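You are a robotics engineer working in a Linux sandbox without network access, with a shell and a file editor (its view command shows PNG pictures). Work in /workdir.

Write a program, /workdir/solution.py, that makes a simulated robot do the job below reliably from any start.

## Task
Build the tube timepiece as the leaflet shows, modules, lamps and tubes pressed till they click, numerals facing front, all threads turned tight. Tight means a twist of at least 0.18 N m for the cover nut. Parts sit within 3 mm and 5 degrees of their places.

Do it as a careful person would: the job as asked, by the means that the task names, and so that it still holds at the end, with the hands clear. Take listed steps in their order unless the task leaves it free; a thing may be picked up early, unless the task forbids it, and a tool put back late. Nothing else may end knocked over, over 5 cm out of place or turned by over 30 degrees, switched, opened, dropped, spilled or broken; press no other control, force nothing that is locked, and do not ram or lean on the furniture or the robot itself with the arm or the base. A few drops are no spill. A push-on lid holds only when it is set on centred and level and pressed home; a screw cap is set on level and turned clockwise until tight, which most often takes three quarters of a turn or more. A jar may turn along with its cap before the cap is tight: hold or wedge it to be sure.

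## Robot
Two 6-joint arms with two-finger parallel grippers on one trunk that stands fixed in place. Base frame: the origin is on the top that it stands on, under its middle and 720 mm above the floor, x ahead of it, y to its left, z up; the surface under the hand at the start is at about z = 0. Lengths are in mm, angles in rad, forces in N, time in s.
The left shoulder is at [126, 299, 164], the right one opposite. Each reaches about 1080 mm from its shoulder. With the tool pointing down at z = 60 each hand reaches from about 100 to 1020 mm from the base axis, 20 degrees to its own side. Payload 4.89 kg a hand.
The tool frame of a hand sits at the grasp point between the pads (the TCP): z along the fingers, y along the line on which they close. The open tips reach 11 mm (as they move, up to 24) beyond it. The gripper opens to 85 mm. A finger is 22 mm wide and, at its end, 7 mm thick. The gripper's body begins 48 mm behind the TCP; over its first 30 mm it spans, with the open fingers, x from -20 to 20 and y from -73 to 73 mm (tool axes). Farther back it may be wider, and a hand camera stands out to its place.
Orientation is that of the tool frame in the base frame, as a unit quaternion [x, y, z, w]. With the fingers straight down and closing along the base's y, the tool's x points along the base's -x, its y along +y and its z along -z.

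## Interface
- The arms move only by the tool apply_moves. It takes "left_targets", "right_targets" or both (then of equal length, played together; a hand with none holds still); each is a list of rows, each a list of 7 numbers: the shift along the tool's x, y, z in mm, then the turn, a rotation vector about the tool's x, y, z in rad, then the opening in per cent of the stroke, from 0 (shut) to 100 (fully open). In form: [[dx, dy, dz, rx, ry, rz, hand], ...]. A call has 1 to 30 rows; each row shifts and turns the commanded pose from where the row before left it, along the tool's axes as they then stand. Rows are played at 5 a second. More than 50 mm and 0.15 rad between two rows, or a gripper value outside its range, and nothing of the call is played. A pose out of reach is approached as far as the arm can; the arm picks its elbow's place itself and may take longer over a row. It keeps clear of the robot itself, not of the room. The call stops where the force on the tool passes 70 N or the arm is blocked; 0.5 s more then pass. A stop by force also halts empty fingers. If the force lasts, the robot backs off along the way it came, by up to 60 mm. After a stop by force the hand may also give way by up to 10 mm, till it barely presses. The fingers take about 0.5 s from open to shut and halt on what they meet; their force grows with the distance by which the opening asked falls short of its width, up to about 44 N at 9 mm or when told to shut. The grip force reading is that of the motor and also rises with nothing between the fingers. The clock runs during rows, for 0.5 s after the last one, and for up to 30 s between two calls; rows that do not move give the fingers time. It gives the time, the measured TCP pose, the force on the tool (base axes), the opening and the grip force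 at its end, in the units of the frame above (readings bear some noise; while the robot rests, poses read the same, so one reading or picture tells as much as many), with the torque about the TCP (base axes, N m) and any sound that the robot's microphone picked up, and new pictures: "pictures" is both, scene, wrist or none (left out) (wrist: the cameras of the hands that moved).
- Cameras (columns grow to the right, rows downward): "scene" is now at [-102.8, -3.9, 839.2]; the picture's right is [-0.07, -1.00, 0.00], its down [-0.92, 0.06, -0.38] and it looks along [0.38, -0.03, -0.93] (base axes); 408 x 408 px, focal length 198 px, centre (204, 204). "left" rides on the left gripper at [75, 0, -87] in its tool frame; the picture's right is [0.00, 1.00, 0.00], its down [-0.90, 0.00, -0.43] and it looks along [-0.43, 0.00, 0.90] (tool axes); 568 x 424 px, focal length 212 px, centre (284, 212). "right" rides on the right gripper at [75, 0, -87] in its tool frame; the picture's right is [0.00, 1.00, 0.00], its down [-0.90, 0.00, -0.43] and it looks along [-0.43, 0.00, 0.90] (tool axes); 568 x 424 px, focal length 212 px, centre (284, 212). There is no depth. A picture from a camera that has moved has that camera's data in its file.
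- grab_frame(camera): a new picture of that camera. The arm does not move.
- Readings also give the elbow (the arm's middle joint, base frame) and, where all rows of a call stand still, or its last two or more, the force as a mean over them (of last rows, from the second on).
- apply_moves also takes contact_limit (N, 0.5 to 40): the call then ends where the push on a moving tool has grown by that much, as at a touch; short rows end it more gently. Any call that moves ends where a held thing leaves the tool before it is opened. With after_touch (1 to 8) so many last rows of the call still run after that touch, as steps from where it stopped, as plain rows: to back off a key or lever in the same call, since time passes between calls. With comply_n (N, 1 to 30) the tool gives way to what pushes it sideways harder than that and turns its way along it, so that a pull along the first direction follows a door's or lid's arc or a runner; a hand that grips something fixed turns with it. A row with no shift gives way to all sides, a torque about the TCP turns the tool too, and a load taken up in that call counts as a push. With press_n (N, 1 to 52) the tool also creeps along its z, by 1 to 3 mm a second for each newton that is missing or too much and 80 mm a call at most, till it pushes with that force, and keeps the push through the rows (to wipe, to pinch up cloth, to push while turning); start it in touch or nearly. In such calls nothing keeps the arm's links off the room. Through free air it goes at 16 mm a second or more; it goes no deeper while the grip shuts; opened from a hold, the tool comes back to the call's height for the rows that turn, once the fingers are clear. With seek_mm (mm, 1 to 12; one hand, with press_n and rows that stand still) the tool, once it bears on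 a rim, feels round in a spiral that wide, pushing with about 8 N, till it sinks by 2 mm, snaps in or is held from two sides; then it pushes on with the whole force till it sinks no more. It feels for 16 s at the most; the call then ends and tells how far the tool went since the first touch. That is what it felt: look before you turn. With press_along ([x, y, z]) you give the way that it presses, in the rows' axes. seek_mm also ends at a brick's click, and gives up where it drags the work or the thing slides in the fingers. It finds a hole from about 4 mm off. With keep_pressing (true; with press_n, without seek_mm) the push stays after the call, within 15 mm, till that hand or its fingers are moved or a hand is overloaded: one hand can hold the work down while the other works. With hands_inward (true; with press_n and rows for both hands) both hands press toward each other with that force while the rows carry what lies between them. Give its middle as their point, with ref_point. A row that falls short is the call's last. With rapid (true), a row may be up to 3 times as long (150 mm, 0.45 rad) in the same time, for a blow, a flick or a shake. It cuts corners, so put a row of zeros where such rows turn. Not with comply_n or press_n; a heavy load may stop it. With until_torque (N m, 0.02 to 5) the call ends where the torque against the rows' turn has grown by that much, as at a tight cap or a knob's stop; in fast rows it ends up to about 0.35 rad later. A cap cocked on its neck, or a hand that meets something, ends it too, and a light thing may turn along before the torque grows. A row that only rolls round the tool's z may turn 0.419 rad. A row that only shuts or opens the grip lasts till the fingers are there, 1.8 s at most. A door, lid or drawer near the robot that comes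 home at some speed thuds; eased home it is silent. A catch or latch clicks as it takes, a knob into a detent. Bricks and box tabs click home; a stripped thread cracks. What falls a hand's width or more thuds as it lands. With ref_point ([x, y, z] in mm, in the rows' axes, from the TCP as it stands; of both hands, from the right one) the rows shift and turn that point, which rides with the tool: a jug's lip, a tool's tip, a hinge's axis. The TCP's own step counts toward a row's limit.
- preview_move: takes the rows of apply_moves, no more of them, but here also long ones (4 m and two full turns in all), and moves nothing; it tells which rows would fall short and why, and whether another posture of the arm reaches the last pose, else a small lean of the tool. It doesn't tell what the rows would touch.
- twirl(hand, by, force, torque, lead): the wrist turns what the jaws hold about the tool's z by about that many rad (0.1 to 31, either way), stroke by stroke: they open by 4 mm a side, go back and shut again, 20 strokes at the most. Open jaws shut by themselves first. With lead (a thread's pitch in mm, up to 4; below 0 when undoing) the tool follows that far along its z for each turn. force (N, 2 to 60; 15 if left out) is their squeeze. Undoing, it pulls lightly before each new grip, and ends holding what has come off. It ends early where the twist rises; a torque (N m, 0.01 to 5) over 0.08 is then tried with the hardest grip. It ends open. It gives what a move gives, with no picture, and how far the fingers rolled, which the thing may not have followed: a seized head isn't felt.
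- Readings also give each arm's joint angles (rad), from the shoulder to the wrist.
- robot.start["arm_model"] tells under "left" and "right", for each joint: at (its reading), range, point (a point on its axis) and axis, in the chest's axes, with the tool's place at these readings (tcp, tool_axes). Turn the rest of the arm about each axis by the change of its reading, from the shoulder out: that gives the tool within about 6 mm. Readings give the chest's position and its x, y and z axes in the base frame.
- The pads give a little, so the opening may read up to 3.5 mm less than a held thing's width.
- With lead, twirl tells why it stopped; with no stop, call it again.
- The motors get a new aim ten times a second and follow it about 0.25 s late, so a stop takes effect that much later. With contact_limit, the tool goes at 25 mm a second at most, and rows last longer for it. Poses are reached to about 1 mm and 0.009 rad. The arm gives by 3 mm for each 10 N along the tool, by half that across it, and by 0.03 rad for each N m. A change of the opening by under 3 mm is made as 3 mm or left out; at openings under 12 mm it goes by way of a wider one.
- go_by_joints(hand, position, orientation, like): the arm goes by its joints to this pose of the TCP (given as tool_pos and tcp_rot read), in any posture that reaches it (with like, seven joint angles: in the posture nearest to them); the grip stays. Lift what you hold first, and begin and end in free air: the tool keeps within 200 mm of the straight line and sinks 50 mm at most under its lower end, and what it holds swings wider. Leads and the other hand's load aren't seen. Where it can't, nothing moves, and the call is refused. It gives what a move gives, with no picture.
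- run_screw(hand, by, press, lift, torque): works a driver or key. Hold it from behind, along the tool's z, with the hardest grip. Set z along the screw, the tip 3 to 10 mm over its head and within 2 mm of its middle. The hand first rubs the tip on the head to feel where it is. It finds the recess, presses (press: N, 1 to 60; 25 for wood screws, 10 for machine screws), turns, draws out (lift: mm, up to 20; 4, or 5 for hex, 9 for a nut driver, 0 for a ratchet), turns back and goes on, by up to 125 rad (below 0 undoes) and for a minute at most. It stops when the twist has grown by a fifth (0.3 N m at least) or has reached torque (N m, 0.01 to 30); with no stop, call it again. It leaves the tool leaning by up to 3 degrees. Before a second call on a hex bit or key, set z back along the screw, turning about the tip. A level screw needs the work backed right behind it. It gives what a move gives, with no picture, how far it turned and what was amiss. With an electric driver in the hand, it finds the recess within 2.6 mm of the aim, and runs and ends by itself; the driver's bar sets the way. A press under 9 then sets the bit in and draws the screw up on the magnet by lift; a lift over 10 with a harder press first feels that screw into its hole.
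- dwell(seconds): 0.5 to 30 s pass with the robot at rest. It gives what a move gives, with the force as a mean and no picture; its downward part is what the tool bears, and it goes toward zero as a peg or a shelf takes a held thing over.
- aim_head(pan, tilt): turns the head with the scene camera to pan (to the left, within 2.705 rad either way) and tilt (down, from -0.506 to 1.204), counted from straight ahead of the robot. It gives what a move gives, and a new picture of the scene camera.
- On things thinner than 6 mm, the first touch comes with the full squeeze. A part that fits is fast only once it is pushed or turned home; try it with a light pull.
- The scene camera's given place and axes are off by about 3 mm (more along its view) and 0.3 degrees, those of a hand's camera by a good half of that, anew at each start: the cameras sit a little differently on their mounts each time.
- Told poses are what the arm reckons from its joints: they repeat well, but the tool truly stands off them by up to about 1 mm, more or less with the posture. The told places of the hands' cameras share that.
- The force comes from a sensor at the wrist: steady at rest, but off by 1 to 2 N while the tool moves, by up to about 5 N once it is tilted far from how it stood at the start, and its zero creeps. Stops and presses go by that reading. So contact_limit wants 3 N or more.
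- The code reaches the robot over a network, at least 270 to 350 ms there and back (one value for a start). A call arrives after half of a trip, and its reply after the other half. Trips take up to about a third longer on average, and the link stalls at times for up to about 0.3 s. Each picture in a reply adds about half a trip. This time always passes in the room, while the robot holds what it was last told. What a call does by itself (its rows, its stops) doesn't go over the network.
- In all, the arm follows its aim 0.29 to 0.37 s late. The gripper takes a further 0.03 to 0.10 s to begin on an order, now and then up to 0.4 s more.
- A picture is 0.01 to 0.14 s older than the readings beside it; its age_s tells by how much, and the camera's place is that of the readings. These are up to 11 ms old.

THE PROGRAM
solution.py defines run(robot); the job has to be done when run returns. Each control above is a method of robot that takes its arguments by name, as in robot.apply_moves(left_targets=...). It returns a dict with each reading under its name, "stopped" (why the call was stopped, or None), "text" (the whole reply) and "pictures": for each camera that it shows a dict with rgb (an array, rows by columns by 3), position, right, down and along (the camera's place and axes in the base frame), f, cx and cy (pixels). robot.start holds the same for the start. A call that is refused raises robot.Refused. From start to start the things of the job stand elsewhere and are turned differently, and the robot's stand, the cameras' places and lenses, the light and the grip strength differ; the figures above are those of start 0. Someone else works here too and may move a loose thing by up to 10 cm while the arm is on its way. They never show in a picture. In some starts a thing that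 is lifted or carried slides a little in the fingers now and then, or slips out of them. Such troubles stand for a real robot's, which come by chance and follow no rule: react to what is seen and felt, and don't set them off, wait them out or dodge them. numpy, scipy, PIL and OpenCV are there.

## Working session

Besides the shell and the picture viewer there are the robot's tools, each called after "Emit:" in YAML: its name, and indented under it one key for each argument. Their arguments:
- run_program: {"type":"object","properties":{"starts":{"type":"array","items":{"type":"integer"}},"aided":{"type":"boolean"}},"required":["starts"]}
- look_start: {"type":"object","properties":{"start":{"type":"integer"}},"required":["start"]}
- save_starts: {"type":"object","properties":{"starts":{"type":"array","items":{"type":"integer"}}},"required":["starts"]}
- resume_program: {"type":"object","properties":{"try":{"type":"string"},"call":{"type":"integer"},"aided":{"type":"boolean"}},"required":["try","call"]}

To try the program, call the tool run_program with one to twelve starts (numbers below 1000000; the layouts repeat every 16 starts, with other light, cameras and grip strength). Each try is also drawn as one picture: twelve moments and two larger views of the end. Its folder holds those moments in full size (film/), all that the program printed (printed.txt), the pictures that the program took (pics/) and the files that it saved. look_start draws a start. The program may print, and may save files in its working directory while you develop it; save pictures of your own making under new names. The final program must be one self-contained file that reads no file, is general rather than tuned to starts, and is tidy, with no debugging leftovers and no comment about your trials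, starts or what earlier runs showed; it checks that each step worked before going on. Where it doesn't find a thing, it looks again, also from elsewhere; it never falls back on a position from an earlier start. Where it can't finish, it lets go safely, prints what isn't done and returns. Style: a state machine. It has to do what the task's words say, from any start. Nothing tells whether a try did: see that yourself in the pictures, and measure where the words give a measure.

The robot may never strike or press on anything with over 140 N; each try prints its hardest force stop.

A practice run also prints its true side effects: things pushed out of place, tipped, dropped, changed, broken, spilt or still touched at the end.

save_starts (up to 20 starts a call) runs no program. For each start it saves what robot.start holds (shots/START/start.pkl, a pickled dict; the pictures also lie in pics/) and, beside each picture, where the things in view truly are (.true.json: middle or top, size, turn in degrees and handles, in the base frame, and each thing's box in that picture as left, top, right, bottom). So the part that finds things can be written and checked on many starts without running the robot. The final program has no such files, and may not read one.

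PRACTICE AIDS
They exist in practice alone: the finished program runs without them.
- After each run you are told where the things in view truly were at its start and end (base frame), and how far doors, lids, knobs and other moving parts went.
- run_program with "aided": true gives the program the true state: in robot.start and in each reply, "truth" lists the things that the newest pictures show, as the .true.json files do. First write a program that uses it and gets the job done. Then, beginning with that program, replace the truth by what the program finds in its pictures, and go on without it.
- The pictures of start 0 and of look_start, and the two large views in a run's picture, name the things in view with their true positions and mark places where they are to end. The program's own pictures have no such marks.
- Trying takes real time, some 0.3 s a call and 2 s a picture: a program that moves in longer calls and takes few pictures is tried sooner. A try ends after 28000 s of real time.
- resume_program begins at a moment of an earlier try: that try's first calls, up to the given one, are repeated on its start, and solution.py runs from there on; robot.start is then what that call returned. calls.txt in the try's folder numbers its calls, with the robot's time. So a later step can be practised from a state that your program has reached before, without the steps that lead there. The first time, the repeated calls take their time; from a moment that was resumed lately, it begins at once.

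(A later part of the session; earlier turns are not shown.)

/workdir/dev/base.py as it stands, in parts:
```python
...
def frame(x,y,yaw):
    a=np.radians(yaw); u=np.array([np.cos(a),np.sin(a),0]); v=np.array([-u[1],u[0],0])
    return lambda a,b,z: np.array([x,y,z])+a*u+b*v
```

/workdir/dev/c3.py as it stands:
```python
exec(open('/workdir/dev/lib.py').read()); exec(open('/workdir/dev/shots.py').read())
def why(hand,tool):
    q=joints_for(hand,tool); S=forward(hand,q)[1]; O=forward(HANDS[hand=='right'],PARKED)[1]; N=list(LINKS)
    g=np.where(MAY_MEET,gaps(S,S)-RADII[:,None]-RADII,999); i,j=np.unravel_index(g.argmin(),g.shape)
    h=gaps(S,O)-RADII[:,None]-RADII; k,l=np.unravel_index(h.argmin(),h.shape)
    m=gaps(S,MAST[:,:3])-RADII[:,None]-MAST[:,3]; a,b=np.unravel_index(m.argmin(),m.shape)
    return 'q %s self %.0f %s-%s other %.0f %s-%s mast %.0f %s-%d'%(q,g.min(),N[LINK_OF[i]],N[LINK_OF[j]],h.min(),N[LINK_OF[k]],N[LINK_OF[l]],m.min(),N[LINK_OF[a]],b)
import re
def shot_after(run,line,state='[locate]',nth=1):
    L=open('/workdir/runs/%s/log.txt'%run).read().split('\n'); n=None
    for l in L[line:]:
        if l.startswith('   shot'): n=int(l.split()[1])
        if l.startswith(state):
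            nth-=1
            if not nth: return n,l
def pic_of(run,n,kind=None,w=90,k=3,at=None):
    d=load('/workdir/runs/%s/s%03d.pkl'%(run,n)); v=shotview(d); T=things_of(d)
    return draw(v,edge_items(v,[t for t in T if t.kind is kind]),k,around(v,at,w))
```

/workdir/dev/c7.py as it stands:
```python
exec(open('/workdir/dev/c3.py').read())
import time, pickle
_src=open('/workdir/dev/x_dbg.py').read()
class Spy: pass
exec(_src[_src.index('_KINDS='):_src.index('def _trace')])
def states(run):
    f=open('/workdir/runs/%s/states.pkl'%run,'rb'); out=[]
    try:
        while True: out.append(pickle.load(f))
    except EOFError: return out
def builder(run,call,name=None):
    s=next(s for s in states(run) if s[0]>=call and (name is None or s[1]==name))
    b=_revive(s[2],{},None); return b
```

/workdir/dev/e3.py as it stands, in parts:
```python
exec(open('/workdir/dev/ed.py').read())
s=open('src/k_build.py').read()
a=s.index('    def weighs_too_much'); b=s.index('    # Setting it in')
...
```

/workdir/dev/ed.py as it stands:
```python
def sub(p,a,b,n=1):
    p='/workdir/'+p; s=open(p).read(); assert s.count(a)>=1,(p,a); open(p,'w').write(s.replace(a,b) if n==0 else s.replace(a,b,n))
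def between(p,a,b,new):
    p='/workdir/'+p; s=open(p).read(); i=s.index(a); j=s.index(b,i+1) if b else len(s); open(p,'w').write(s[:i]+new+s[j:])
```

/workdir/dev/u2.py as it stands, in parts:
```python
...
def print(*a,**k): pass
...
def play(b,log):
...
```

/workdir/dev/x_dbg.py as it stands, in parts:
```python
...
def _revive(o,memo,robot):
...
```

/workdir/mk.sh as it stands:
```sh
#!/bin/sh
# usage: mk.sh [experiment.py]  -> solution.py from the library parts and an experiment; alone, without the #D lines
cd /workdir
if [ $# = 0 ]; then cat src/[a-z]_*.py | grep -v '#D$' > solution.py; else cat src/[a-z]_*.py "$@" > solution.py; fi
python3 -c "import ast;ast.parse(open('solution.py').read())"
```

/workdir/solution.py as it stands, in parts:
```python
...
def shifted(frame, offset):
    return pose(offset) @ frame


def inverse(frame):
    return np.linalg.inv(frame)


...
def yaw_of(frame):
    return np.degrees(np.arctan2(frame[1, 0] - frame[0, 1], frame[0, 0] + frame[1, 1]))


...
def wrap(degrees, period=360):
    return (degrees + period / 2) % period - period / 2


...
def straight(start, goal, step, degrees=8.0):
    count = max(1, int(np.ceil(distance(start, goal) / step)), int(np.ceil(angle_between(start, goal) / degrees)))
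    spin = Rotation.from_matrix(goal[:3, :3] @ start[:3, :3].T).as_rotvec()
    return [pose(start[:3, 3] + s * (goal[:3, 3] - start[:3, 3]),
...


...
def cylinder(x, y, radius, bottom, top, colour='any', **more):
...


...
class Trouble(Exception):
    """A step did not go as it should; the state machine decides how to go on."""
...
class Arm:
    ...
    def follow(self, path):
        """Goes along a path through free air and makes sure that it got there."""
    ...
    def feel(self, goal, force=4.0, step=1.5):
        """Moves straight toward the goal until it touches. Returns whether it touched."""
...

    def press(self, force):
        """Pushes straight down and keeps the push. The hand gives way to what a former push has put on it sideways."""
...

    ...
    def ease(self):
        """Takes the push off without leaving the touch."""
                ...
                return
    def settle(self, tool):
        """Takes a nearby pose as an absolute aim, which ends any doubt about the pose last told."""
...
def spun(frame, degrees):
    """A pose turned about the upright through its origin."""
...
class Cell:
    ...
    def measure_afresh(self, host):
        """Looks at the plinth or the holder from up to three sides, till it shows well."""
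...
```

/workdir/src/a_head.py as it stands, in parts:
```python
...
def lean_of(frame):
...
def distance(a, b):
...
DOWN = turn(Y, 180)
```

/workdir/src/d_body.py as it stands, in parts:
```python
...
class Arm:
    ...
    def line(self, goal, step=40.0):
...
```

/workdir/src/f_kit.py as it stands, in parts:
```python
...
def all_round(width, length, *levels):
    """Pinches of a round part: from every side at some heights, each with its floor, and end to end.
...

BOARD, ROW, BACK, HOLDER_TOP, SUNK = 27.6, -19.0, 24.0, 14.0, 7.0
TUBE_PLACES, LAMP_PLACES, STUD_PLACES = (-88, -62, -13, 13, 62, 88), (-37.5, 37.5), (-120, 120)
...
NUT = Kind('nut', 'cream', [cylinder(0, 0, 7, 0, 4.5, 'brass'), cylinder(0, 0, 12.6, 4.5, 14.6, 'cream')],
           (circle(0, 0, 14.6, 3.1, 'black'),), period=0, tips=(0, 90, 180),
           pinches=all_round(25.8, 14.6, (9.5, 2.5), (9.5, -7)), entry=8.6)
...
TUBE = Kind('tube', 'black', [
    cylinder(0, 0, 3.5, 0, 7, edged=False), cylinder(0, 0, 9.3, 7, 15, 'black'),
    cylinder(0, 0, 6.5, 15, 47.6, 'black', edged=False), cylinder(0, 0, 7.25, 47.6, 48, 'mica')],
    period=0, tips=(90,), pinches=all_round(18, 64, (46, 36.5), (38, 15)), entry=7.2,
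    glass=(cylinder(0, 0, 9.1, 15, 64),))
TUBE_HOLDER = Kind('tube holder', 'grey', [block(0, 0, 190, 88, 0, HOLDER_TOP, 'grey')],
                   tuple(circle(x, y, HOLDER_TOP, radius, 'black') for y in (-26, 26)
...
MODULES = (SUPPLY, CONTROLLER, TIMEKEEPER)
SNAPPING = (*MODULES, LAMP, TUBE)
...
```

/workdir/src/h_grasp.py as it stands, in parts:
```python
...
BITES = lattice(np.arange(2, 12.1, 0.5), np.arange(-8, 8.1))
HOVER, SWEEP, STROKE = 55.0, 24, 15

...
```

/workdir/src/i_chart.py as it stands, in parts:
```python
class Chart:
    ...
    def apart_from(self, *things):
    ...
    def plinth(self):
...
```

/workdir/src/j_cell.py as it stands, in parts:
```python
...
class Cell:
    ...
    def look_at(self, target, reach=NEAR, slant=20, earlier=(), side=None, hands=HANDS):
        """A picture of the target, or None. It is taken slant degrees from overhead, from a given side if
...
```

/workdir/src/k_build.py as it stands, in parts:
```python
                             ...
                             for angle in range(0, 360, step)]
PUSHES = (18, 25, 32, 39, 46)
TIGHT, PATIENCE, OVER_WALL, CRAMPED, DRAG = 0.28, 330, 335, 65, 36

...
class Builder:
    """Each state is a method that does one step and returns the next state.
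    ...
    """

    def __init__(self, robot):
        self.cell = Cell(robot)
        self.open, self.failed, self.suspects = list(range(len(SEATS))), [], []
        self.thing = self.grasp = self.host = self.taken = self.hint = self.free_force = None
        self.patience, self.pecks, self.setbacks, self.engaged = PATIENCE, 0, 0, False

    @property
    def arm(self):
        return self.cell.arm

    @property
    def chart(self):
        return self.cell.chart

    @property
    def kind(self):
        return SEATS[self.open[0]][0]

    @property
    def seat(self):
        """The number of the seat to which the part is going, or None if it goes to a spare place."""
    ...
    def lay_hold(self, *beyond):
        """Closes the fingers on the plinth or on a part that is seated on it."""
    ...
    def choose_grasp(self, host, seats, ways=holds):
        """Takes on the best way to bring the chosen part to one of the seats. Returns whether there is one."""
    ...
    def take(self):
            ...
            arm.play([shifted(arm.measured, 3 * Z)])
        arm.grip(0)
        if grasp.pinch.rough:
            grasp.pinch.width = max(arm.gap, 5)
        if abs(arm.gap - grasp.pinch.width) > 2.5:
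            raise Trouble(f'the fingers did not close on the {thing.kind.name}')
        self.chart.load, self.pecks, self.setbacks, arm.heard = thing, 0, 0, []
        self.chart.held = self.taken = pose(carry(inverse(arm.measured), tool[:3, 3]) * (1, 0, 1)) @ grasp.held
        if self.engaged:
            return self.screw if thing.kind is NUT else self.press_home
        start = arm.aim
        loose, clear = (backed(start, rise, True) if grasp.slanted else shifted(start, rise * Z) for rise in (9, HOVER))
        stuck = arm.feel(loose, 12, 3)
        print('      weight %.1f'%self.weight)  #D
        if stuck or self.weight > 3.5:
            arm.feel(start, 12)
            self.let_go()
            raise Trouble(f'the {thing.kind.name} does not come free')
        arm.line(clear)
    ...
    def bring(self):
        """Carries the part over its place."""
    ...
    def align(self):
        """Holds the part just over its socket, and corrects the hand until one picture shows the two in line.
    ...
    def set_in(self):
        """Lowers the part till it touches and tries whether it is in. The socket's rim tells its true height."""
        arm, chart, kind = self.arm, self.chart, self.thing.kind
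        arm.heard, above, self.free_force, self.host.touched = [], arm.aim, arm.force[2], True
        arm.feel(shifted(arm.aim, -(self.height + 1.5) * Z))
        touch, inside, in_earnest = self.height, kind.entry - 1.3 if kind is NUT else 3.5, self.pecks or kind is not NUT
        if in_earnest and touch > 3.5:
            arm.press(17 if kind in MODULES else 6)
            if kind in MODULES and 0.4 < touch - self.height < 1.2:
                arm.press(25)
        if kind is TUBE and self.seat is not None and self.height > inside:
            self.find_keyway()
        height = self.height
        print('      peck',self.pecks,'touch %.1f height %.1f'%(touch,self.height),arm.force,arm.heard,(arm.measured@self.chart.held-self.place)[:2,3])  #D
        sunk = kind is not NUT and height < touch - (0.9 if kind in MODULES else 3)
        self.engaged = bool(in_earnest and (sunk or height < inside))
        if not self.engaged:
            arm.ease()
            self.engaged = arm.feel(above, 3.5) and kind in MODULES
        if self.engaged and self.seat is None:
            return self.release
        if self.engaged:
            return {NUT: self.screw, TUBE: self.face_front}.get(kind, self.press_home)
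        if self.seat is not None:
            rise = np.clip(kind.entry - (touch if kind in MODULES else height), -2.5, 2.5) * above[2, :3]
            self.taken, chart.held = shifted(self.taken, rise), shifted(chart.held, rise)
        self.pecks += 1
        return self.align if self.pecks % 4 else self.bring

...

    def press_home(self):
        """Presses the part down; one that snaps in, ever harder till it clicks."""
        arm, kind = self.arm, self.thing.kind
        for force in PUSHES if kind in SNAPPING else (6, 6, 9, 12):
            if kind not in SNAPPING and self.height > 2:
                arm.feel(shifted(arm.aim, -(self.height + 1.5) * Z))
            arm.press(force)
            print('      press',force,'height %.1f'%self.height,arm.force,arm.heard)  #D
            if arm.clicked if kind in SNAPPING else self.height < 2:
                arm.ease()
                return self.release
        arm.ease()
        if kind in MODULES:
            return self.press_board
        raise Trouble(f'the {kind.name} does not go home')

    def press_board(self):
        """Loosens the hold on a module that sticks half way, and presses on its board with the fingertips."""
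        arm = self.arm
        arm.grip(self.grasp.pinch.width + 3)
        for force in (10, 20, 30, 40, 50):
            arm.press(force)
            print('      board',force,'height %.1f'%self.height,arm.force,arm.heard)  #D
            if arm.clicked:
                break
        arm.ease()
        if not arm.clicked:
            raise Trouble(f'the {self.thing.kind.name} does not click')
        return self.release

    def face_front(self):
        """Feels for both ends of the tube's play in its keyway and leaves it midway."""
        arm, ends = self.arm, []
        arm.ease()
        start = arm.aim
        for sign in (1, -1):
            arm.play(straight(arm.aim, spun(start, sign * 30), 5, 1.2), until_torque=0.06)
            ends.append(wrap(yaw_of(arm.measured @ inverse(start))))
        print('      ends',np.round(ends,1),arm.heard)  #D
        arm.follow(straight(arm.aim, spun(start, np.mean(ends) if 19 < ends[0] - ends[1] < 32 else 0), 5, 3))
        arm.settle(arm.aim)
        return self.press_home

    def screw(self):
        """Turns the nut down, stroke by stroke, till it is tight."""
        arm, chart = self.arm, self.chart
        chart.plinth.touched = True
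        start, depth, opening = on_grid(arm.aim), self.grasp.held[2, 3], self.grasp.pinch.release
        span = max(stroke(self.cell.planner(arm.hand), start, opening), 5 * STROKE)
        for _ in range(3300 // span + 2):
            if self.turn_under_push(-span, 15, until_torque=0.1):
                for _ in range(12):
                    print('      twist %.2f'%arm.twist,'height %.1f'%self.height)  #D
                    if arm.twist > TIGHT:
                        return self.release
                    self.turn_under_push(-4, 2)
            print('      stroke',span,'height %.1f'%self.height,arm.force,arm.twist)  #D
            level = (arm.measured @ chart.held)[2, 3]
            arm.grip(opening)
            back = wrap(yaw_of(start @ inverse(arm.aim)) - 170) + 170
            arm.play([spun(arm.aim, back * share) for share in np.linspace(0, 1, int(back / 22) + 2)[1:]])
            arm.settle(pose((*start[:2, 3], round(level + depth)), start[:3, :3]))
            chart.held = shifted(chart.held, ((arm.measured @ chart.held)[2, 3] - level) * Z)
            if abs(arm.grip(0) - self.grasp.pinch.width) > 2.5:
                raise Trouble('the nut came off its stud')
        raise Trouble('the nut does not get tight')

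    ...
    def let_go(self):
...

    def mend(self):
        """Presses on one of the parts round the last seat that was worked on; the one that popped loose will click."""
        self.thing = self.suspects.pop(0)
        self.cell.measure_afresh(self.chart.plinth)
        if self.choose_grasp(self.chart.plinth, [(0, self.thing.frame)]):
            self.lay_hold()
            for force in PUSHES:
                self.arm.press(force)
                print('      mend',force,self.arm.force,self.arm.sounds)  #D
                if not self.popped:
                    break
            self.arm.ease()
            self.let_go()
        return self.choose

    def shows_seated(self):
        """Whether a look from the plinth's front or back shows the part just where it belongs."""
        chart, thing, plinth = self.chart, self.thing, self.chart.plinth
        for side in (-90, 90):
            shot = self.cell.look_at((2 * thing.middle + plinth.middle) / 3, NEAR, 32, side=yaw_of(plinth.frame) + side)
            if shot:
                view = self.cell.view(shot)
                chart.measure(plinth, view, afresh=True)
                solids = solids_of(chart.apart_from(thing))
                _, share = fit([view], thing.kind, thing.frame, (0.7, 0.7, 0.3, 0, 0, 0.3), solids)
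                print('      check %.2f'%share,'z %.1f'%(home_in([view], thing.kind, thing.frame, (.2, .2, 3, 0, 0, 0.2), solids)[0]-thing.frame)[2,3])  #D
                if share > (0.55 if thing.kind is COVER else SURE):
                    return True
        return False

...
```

```bash
cd /workdir && cat > dev/e4.py <<'E'
exec(open('/workdir/dev/ed.py').read())
sub('src/f_kit.py','''    period=0, tips=(90,), pinches=all_round(18, 64, (46, 36.5), (38, 15)), entry=7.2,
    glass=(cylinder(0, 0, 9.1, 15, 64),))
''','''    period=0, tips=(90,), pinches=on_facets(all_round(18, 64, (46, 36.5), (38, 15))), entry=7.2,
    glass=(cylinder(0, 0, 9.1, 15, 64),))
''')
sub('src/f_kit.py','''BOARD, ROW, BACK, HOLDER_TOP, SUNK =''','''def on_facets(pinches):
    """The pinches of a twelve-sided part. Those on its ridges cost more, as it may roll off them."""
    return tuple(replace(pinch, cost=pinch.cost + 20 * (pinch.azimuth % 30 == 0)) for pinch in pinches)


BOARD, ROW, BACK, HOLDER_TOP, SUNK =''')
s=open('src/k_build.py').read()
a=s.index('    def face_front'); b=s.index('    def screw')
s=s[:a]+'''    def face_front(self):
        """Feels for both ends of the tube's play in its keyway and leaves it midway.

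        If the fingers' gap changes on the way there, the tube has rolled between them and is centred once more.
        """
        arm = self.arm
        arm.ease()
        for _ in range(3):
            start, ends = arm.aim, []
            for sign in (1, -1):
                arm.play(straight(arm.aim, spun(start, sign * 30), 5, 1.2), until_torque=0.06)
                ends.append(wrap(yaw_of(arm.measured @ inverse(start))))
            gap, middle = arm.gap, np.mean(ends) if 19 < ends[0] - ends[1] < 32 else 0
            arm.follow(straight(arm.aim, spun(start, middle), 5, 3))
            arm.settle(arm.aim)
            print('      ends',np.round(ends,1),arm.heard,self.grasp.pinch.azimuth,gap,arm.gap)  #D
            if abs(arm.gap - gap) < 0.25:
                break
        return self.press_home

'''+s[b:]
open('src/k_build.py','w').write(s)
sub('src/k_build.py','''            return self.screw if thing.kind is NUT else self.press_home
''','''            return self.fastening
''')
sub('src/k_build.py','''        if self.engaged and self.seat is None:
            return self.release
        if self.engaged:
            return {NUT: self.screw, TUBE: self.face_front}.get(kind, self.press_home)
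''','''        if self.engaged:
            return self.release if self.seat is None else self.fastening
''')
sub('src/k_build.py','''    @property
    def weight(self):''','''    @property
    def fastening(self):
        """The state with which to go on once the part is engaged."""
        return {NUT: self.screw, TUBE: self.face_front}.get(self.thing.kind, self.press_home)

    @property
    def weight(self):''')
s=open('src/k_build.py').read()
a=s.index('    def mend'); b=s.index('    def shows_seated')
s=s[:a]+'''    def mend(self):
        """Presses on one of the parts round the last seat that was worked on; the one that popped loose will click."""
        thing = self.thing = self.suspects.pop(0)
        self.cell.measure_afresh(self.chart.plinth)
        if self.choose_grasp(self.chart.plinth, [(0, thing.frame)]):
            self.lay_hold()
            self.arm.heard = []
            if thing.kind is TUBE:
                self.face_front()
            self.push_till_click()
            self.let_go()
            if self.arm.heard and not self.arm.clicked:
                self.suspects.insert(0, thing)
        return self.choose

'''+s[b:]
a=s.index('    def press_home'); b=s.index('    def press_board')
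s=s[:a]+'''    def push_till_click(self):
        """Presses ever harder till the part clicks, and eases off. Returns whether it did click."""
        for force in (18, 25, 32, 39, 46):
            self.arm.press(force)
            print('      press',force,self.arm.force,self.arm.heard)  #D
            if clicked := self.arm.clicked:
                break
        self.arm.ease()
        return clicked

    def push_till_down(self):
        """Presses lightly till the part is down on its seat, and eases off. Returns whether it got there."""
        for force in (6, 6, 9, 12):
            if self.height > 2:
                self.arm.feel(shifted(self.arm.aim, -(self.height + 1.5) * Z))
            self.arm.press(force)
            print('      press',force,'height %.1f'%self.height,self.arm.force)  #D
            if down := self.height < 2:
                break
        self.arm.ease()
        return down

    def press_home(self):
        kind = self.thing.kind
        if self.push_till_click() if kind in SNAPPING else self.push_till_down():
            return self.release
        if kind in MODULES:
            return self.press_board
        raise Trouble(f'the {kind.name} does not go home')

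'''+s[b:]
s=s.replace('PUSHES = (18, 25, 32, 39, 46)\n','')
open('src/k_build.py','w').write(s)
E
python3 dev/e4.py; ./mk.sh; awk 'length>120' solution.py; grep -n "PUSHES" solution.py; cat dev/u2.py | cut -c1-200
```

```text
exec(open("/workdir/dev/c7.py").read())
RUNS={s%16:"063_start%d"%s for s in range(129,141)}; RUNS.update({s%16:"064_start%d"%s for s in (141,142,143,144)})
import sys,builtins
from multiprocessing import Pool
def print(*a,**k): pass
def scene(n):
    rng=np.random.default_rng(n); k=n%16
    b=builder(RUNS[k],0,'choose'); c=b.chart; b.cell.parked=set(HANDS)
    fixed=[t for t in c.things if t is not c.plinth]
    while True:
        F=upright(c.bench.far-rng.uniform(200,310),rng.uniform(-190,270),0,rng.uniform(-180,180))
        cl=Clutter(solids_of([Thing(PLINTH,F)]))
        m=cl.distances(np.array([[0,0,10.],[60,420,10],[60,-420,10]]))
        if m[0]<72 or m[1:].min()<108 or c.bench.left-F[1,3]>800: continue
        if min(cl.distances(carry(t.frame,t.kind.points)).min() for t in fixed)<22: continue
        c.plinth.frame=F; return b,m
def play(b,log):
    c=b.chart
    while b.open:
        b.choose(); th=b.thing; b.failed=[]
        for k in range(4):
            try:
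                st=b.plan
                while st.__name__!='fetch': st=st()
            except Trouble as t: log.append('FAIL %s %d: %s'%(th.kind.name,b.open[0],t)); break
            G=b.grasp; b.cell.arm=b.cell.arms[G.hand]
            pick=th.frame@inverse(G.held); final=b.place@inverse(G.held); P=b.cell.planner(G.hand,th)
            load=carry(G.held,th.kind.points); a=shifted(pick,HOVER*Z)
            r=P.route(a,shifted(final,HOVER*Z),0,load)
            if r is None: r=P.route([a,*P.escape(a,0,load)][-1],shifted(final,HOVER*Z),0,load)
            if r is None: log.append('noroute %s %s'%(th.kind.name,b.seat))
            own=min(P.room(shifted(final,h*Z),G.pinch.release)[0] for h in (0,10,30,HOVER))
            if own<0 and b.seat is not None: log.append('own%.0f %s %s'%(own,th.kind.name,b.seat))
            if b.seat is not None and lean_of(final@DOWN)>30: log.append('lean%.0f %s'%(lean_of(final@DOWN),th.kind.name))
            if th.kind is NUT and b.seat is not None:
                s=stroke(P,final,G.pinch.release)
                if s<120: log.append('stroke %d'%s)
            th.frame=b.place
            if b.seat is not None: th.seated=True; b.open.remove(b.seat); break
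            if th.kind in (TUBE,COVER,LAMP) or k: log.append('detour%d %s'%(k,th.kind.name))
            th.frame=shifted(th.frame,-(th.bottom*Z if not b.host and th.kind is not COVER else 0*Z))
        else: log.append('FAIL loop %s %d'%(th.kind.name,b.open[0]))
        if not th.seated:
            s=b.open.pop(0); th.frame=c.plinth.frame@SEATS[s][1]; th.seated=True
def one(n):
    t0=time.time(); b,m=scene(n); log=[]; F=b.chart.plinth.frame
    c0=reach_cost({h:b.cell.planner(h,b.chart.plinth) for h in HANDS},F)
    if c0<CRAMPED and 'only' in sys.argv: return None
    if b.plan_drag().__name__=='drag':
        b.chart.plinth.frame=b.place; log.append('DRAG %.0f->%.0f %s turn %.0f lean %.0f cpu %.0f'%(c0,reach_cost(b.planners(),b.place),b.grasp.hand[0],angle_between(F,b.place),lean_of(F@inverse(b.gra
    elif c0>CRAMPED: log.append('NODRAG %.0f'%c0)
    play(b,log)
    return '%d L%d (%.0f,%.0f,%.0f) m%s %.0fs %s'%(n,n%16,*F[:2,3],yaw_of(F),m.round().astype(int),time.time()-t0,'; '.join('%s%s'%(k,'x%d'%v if v>1 else '') for k,v in Counter(log).items()))
if __name__=='__main__':
    with Pool(2) as p:
        for o in p.imap_unordered(one,eval(sys.argv[1])): o and builtins.print(o,flush=True)
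```

```bash
cd /workdir && sed -i 's/^            th.frame=b.place$/            if th.kind is TUBE and b.seat is not None: log.append("az%d"%G.pinch.azimuth if G.pinch.azimuth%30==0 else "flat")\n            th.frame=b.place/' dev/u2.py && timeout 500 python3 dev/u2.py "range(32)" 2>&1 | cut -c1-150 | tail -34
```

```text
multiprocessing.pool.RemoteTraceback: 
"""
Traceback (most recent call last):
  File "/workdir/dev/u2.py", line 53, in one
    play(b,log)
    ~~~~^^^^^^^
  File "/workdir/dev/u2.py", line 20, in play
    b.choose(); th=b.thing; b.failed=[]
    ~~~~~~~~^^
  File "/workdir/src/k_build.py", line 171, in choose
    if self.popped and self.suspects:
       ^^^^^^^^^^^
  File "/workdir/src/k_build.py", line 77, in popped
    fast = sum(arm.sounds['snap'] - arm.sounds['pop'] for arm in self.cell.arms.values())
  File "/workdir/src/k_build.py", line 77, in <genexpr>
    fast = sum(arm.sounds['snap'] - arm.sounds['pop'] for arm in self.cell.arms.values())
               ^^^^^^^^^^
AttributeError: 'Arm' object has no attribute 'sounds'
"""

The above exception was the direct cause of the following exception:

Traceback (most recent call last):
  File "/workdir/dev/u2.py", line 57, in <module>
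    for o in p.imap_unordered(one,eval(sys.argv[1])): o and builtins.print(o,flush=True)
             ~~~~~~~~~~~~~~~~^^^^^^^^^^^^^^^^^^^^^^^
AttributeError: 'Arm' object has no attribute 'sounds'
```

```bash
cd /workdir && sed -i "s/^    b=builder(RUNS\[k\],0,'choose'); c=b.chart;/    b=builder(RUNS[k],0,'choose'); b.suspects=[]; [setattr(a,'sounds',Counter()) for a in b.cell.arms.values()]; c=b.chart;/" dev/u2.py && timeout 550 python3 dev/u2.py "range(32)" 2>&1 | cut -c1-150 | tail -34
```

```text
0 L0 (171,146,16) m[ 84 249 485] 8s flatx6
2 L2 (220,217,65) m[166 186 515] 10s flatx6
1 L1 (206,173,-71) m[206 146 473] 26s DRAG 70->27 r turn 0 lean 0 cpu 14; flatx6
3 L3 (195,80,86) m[143 225 376] 10s flatx6
5 L5 (203,-165,-42) m[125 466 240] 7s flatx6
6 L6 (120,-38,65) m[ 80 325 243] 9s flatx6
4 L4 (129,-29,-99) m[ 87 311 261] 23s own-3 cover 5; detour0 lamp; detour1 lamp; flatx6
7 L7 (217,-52,134) m[ 91 356 325] 8s flatx6
8 L8 (137,-79,-87) m[ 89 366 207] 17s flatx6
10 L10 (118,197,-27) m[184 129 540] 20s lean36 spacer; flatx6; own-3 tube 10
9 L9 (142,-58,37) m[ 87 395 244] 47s detour1 supply module; flatx6
12 L12 (142,-2,-101) m[ 95 287 290] 10s flatx6
11 L11 (203,82,-95) m[150 227 381] 36s detour0 lamp; flatx6
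14 L14 (158,140,-12) m[124 210 523] 8s flatx6
13 L13 (225,12,114) m[165 304 341] 22s detour1 nut; flatx6
16 L0 (150,-105,70) m[131 393 191] 9s flatx6
17 L1 (149,-116,21) m[116 488 215] 7s flatx6
15 L15 (87,169,124) m[121 113 456] 22s DRAG inf->31 r turn 0 lean 0 cpu 10; flatx6
19 L3 (197,92,77) m[126 223 394] 9s flatx6
18 L2 (142,219,161) m[208 120 587] 25s DRAG inf->29 r turn 0 lean 0 cpu 11; flatx6; detour0 tube
21 L5 (187,-138,165) m[ 90 480 260] 7s flatx6
22 L6 (141,-38,-102) m[101 323 254] 8s flatx6
20 L4 (203,22,-136) m[ 84 343 325] 27s detour0 lamp; detour1 lamp; flatx6
23 L7 (229,111,127) m[205 213 450] 8s flatx6
24 L8 (100,138,-32) m[125 179 465] 31s DRAG inf->29 r turn 0 lean 0 cpu 16; flatx6
25 L9 (220,-190,-102) m[210 489 138] 61s DRAG 69->30 r turn 0 lean 0 cpu 15; detour1 supply module; flatx6
26 L10 (187,175,-69) m[192 139 471] 38s DRAG 79->27 r turn 12 lean 0 cpu 15; lean36 spacer; flatx6
28 L12 (200,-88,37) m[146 448 222] 10s flatx6
27 L11 (203,157,-83) m[175 157 451] 34s detour0 lamp; flatx6
29 L13 (126,206,47) m[101 148 496] 26s detour1 nut; flatx6
30 L14 (177,170,132) m[200 133 491] 21s DRAG 82->30 r turn 0 lean 0 cpu 14; flatx6
31 L15 (95,-159,62) m[113 441 120] 24s DRAG inf->34 r turn 0 lean 0 cpu 12; flatx6
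```

```bash
cd /workdir && cat > dev/v12.py <<'E'
exec(open('/workdir/dev/c7.py').read())
import glob
E=[]; sw=0
for run in sorted(glob.glob('runs/0[5-7]*')):
    try: S=states(run[5:])
    except Exception: continue
    for i,s in enumerate(S):
        if s[1]=='face_front' and S[i-1][1]=='set_in' and i+1<len(S) and S[i+1][1]=='press_home':
            a,m,b=[_revive(x[2],{},None) for x in S[i-1:i+2]]
            E.append((wrap(yaw_of(b.arm.aim@inverse(a.arm.aim))),wrap(yaw_of(m.arm.aim@inverse(a.arm.aim))),run[5:],s[0],a.pecks))
A=np.array([e[0] for e in E]); print(len(A),np.percentile(A,[0,1,5,50,95,99,100]).round(1)); print('swept',sum(abs(e[1])>3 for e in E))
print([(round(e[0]),round(e[1]),e[2],e[4]) for e in E if abs(e[0])>9])
print(sorted(round(e[1]) for e in E if abs(e[1])>3))
E
python3 dev/v12.py | cut -c1-900
```

```text
469 [-24.  -17.6  -4.4   0.2   2.8   7.   19.6]
swept 26
[(-24, -24, '051_start100', 2), (-24, -24, '051_start100', 4), (-24, -24, '051_start100', 14), (-18, -28, '051_start101', 0), (-13, -24, '051_start110', 0), (20, 24, '052_start102', 0), (-11, 0, '052_start96', 0), (13, 0, '052_start98', 0), (-9, 0, '063_start130', 0), (-14, -24, '063_start139', 0), (-14, -24, '064_start145', 0), (-10, 0, '064_start154', 0), (-10, 0, '066_start2', 0), (-17, -28, '066_start5', 0), (-12, 0, '066_start5', 0), (16, 0, '068_start170', 0), (19, 24, '068_start175', 0), (-15, -24, '069_start0', 0), (-18, -24, '070_start170', 0), (11, 0, '070_start172', 0), (-18, -24, '070_start181', 0), (-12, 0, '070_start189', 0)]
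[-28, -28, -24, -24, -24, -24, -24, -24, -24, -24, -24, -13, -13, -13, -11, -11, -11, -9, -9, -5, 13, 13, 13, 14, 24, 24]
```

```bash
cd /workdir && cat > dev/v13.py <<'E'
exec(open('/workdir/dev/c7.py').read())
import glob
for run in sorted(glob.glob('runs/0[5-7]*')):
    if '051_start100' in run: continue
    try: S=states(run[5:])
    except Exception: continue
    for i,s in enumerate(S):
        if s[1]=='face_front' and S[i-1][1]=='set_in' and i+1<len(S) and S[i+1][1]=='press_home':
            a,m,b=[_revive(x[2],{},None) for x in S[i-1:i+2]]
            e=wrap(yaw_of(b.arm.aim@inverse(a.arm.aim)))
            if abs(e)>7:
                nb=any(t.seated and t.kind is TUBE and distance(t.frame,a.place)<30 for t in a.chart.things)
                rel=(yaw_of(b.arm.aim@DOWN)-yaw_of(a.place)+90)%180-90
                print(run[5:],'err %.0f'%e,'az',a.grasp.pinch.azimuth,'gap',a.arm.gap,b.arm.gap,'neighbour',nb,'hand vs row %.0f'%rel,'lean %.0f'%lean_of(a.arm.aim@DOWN))
E
python3 dev/v13.py
```

```text
051_start101 err -18 az 0 gap 17.3 17.6 neighbour False hand vs row 73 lean 0
051_start110 err -13 az 0 gap 17.2 17.2 neighbour False hand vs row 77 lean 1
052_start102 err 20 az 60 gap 17.6 17.6 neighbour False hand vs row -10 lean 0
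052_start96 err -11 az 0 gap 17.5 17.5 neighbour False hand vs row 79 lean 0
052_start98 err 13 az 60 gap 17.6 17.6 neighbour False hand vs row -17 lean 0
063_start130 err -9 az 60 gap 17.6 17.6 neighbour False hand vs row -39 lean 0
063_start139 err -14 az 60 gap 17.6 17.2 neighbour False hand vs row -44 lean 0
064_start145 err -14 az 0 gap 17.2 17.2 neighbour False hand vs row 76 lean 1
064_start154 err -10 az 0 gap 17.7 17.7 neighbour False hand vs row 80 lean 6
066_start2 err -10 az 60 gap 17.5 17.5 neighbour False hand vs row -40 lean 1
066_start5 err -17 az 0 gap 17.1 17.7 neighbour False hand vs row 73 lean 0
066_start5 err -12 az 0 gap 17.7 17.1 neighbour False hand vs row 78 lean 0
068_start170 err 16 az 120 gap 17.2 17.2 neighbour False hand vs row 46 lean 0
068_start175 err 19 az 60 gap 17.7 17.7 neighbour False hand vs row -11 lean 0
069_start0 err -15 az 0 gap 17.3 17.3 neighbour False hand vs row 75 lean 0
069_start12 err -8 az 0 gap 17.6 17.6 neighbour False hand vs row 82 lean 0
070_start170 err -18 az 90 gap 17.6 17.6 neighbour True hand vs row -17 lean 0
070_start172 err 11 az 0 gap 17.6 17.6 neighbour False hand vs row -79 lean 0
070_start181 err -18 az 60 gap 17.6 17.6 neighbour False hand vs row -48 lean 0
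070_start189 err -12 az 0 gap 17.7 17.7 neighbour False hand vs row 78 lean 0
```

```bash
cd /workdir && sed -i 's/^HOVER, SWEEP, STROKE = 55.0, 24, 15/HOVER, SWEEP, STROKE = 55.0, 18, 15/' src/h_grasp.py && cat > dev/x_pop.py <<'E'

# harness: on some starts, knocks the neighbour loose before the second tube of a pair goes in
_set_in=Builder.set_in; _knocks=[0]
def set_in(self):
    arm=self.arm
    if self.thing.kind is TUBE and self.seat is not None and _knocks[0]<3 and not self.pecks and int(self.chart.plinth.frame[0,3]/20)%3==0:
        near=[t for t in self.chart.apart_from() if t.seated and t.kind is TUBE and distance(t.frame,self.place)<30]
        if near:
            _knocks[0]+=1; start=arm.aim; way=(near[0].frame-self.place)[:3,3]; way/=np.linalg.norm(way); before=arm.sounds['pop']
            for mm in (4,5,6,7,8):
                arm.play(straight(arm.aim,shifted(start,way*mm),2))
                for a in (24,-24,0):
                    arm.play(straight(arm.aim,spun(shifted(start,way*mm),a),5,3),until_torque=0.1)
                    if arm.sounds['pop']>before: break
                if arm.sounds['pop']>before: break
            arm.settle(start); builtins.print('harness knock',mm,dict(arm.sounds)); print('HARNESS knock',mm,arm.sounds); self.host.touched=True
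            return self._after
    return _set_in(self)
def _after(self):
    self.cell.arm.line(shifted(self.arm.aim,40*Z)); self.cell.measure_afresh(self.chart.plinth)
    self.bring(); self.align(); return _set_in(self)
Builder.set_in=set_in; Builder._after=_after
_stand=Builder.stand_up
def stand_up(self):
    pl=self.chart.plinth
    for side in (-90,90): self.cell.look_at(pl.middle,260,25,side=yaw_of(pl.frame)+side)
    T=_truth[0] or []; P=[t for t in T if t['name']=='clock plinth']
    if P: print('FINAL',[(int(wrap(t['yaw']-P[0]['yaw'])),t['centre'][2]) for t in T if t['name']=='digit tube'])
    return _stand(self)
Builder.stand_up=stand_up
E
cp -r src bak/c19; ./mk.sh dev/x_dbg.py dev/x_pop.py
```

```text
(no output)
```

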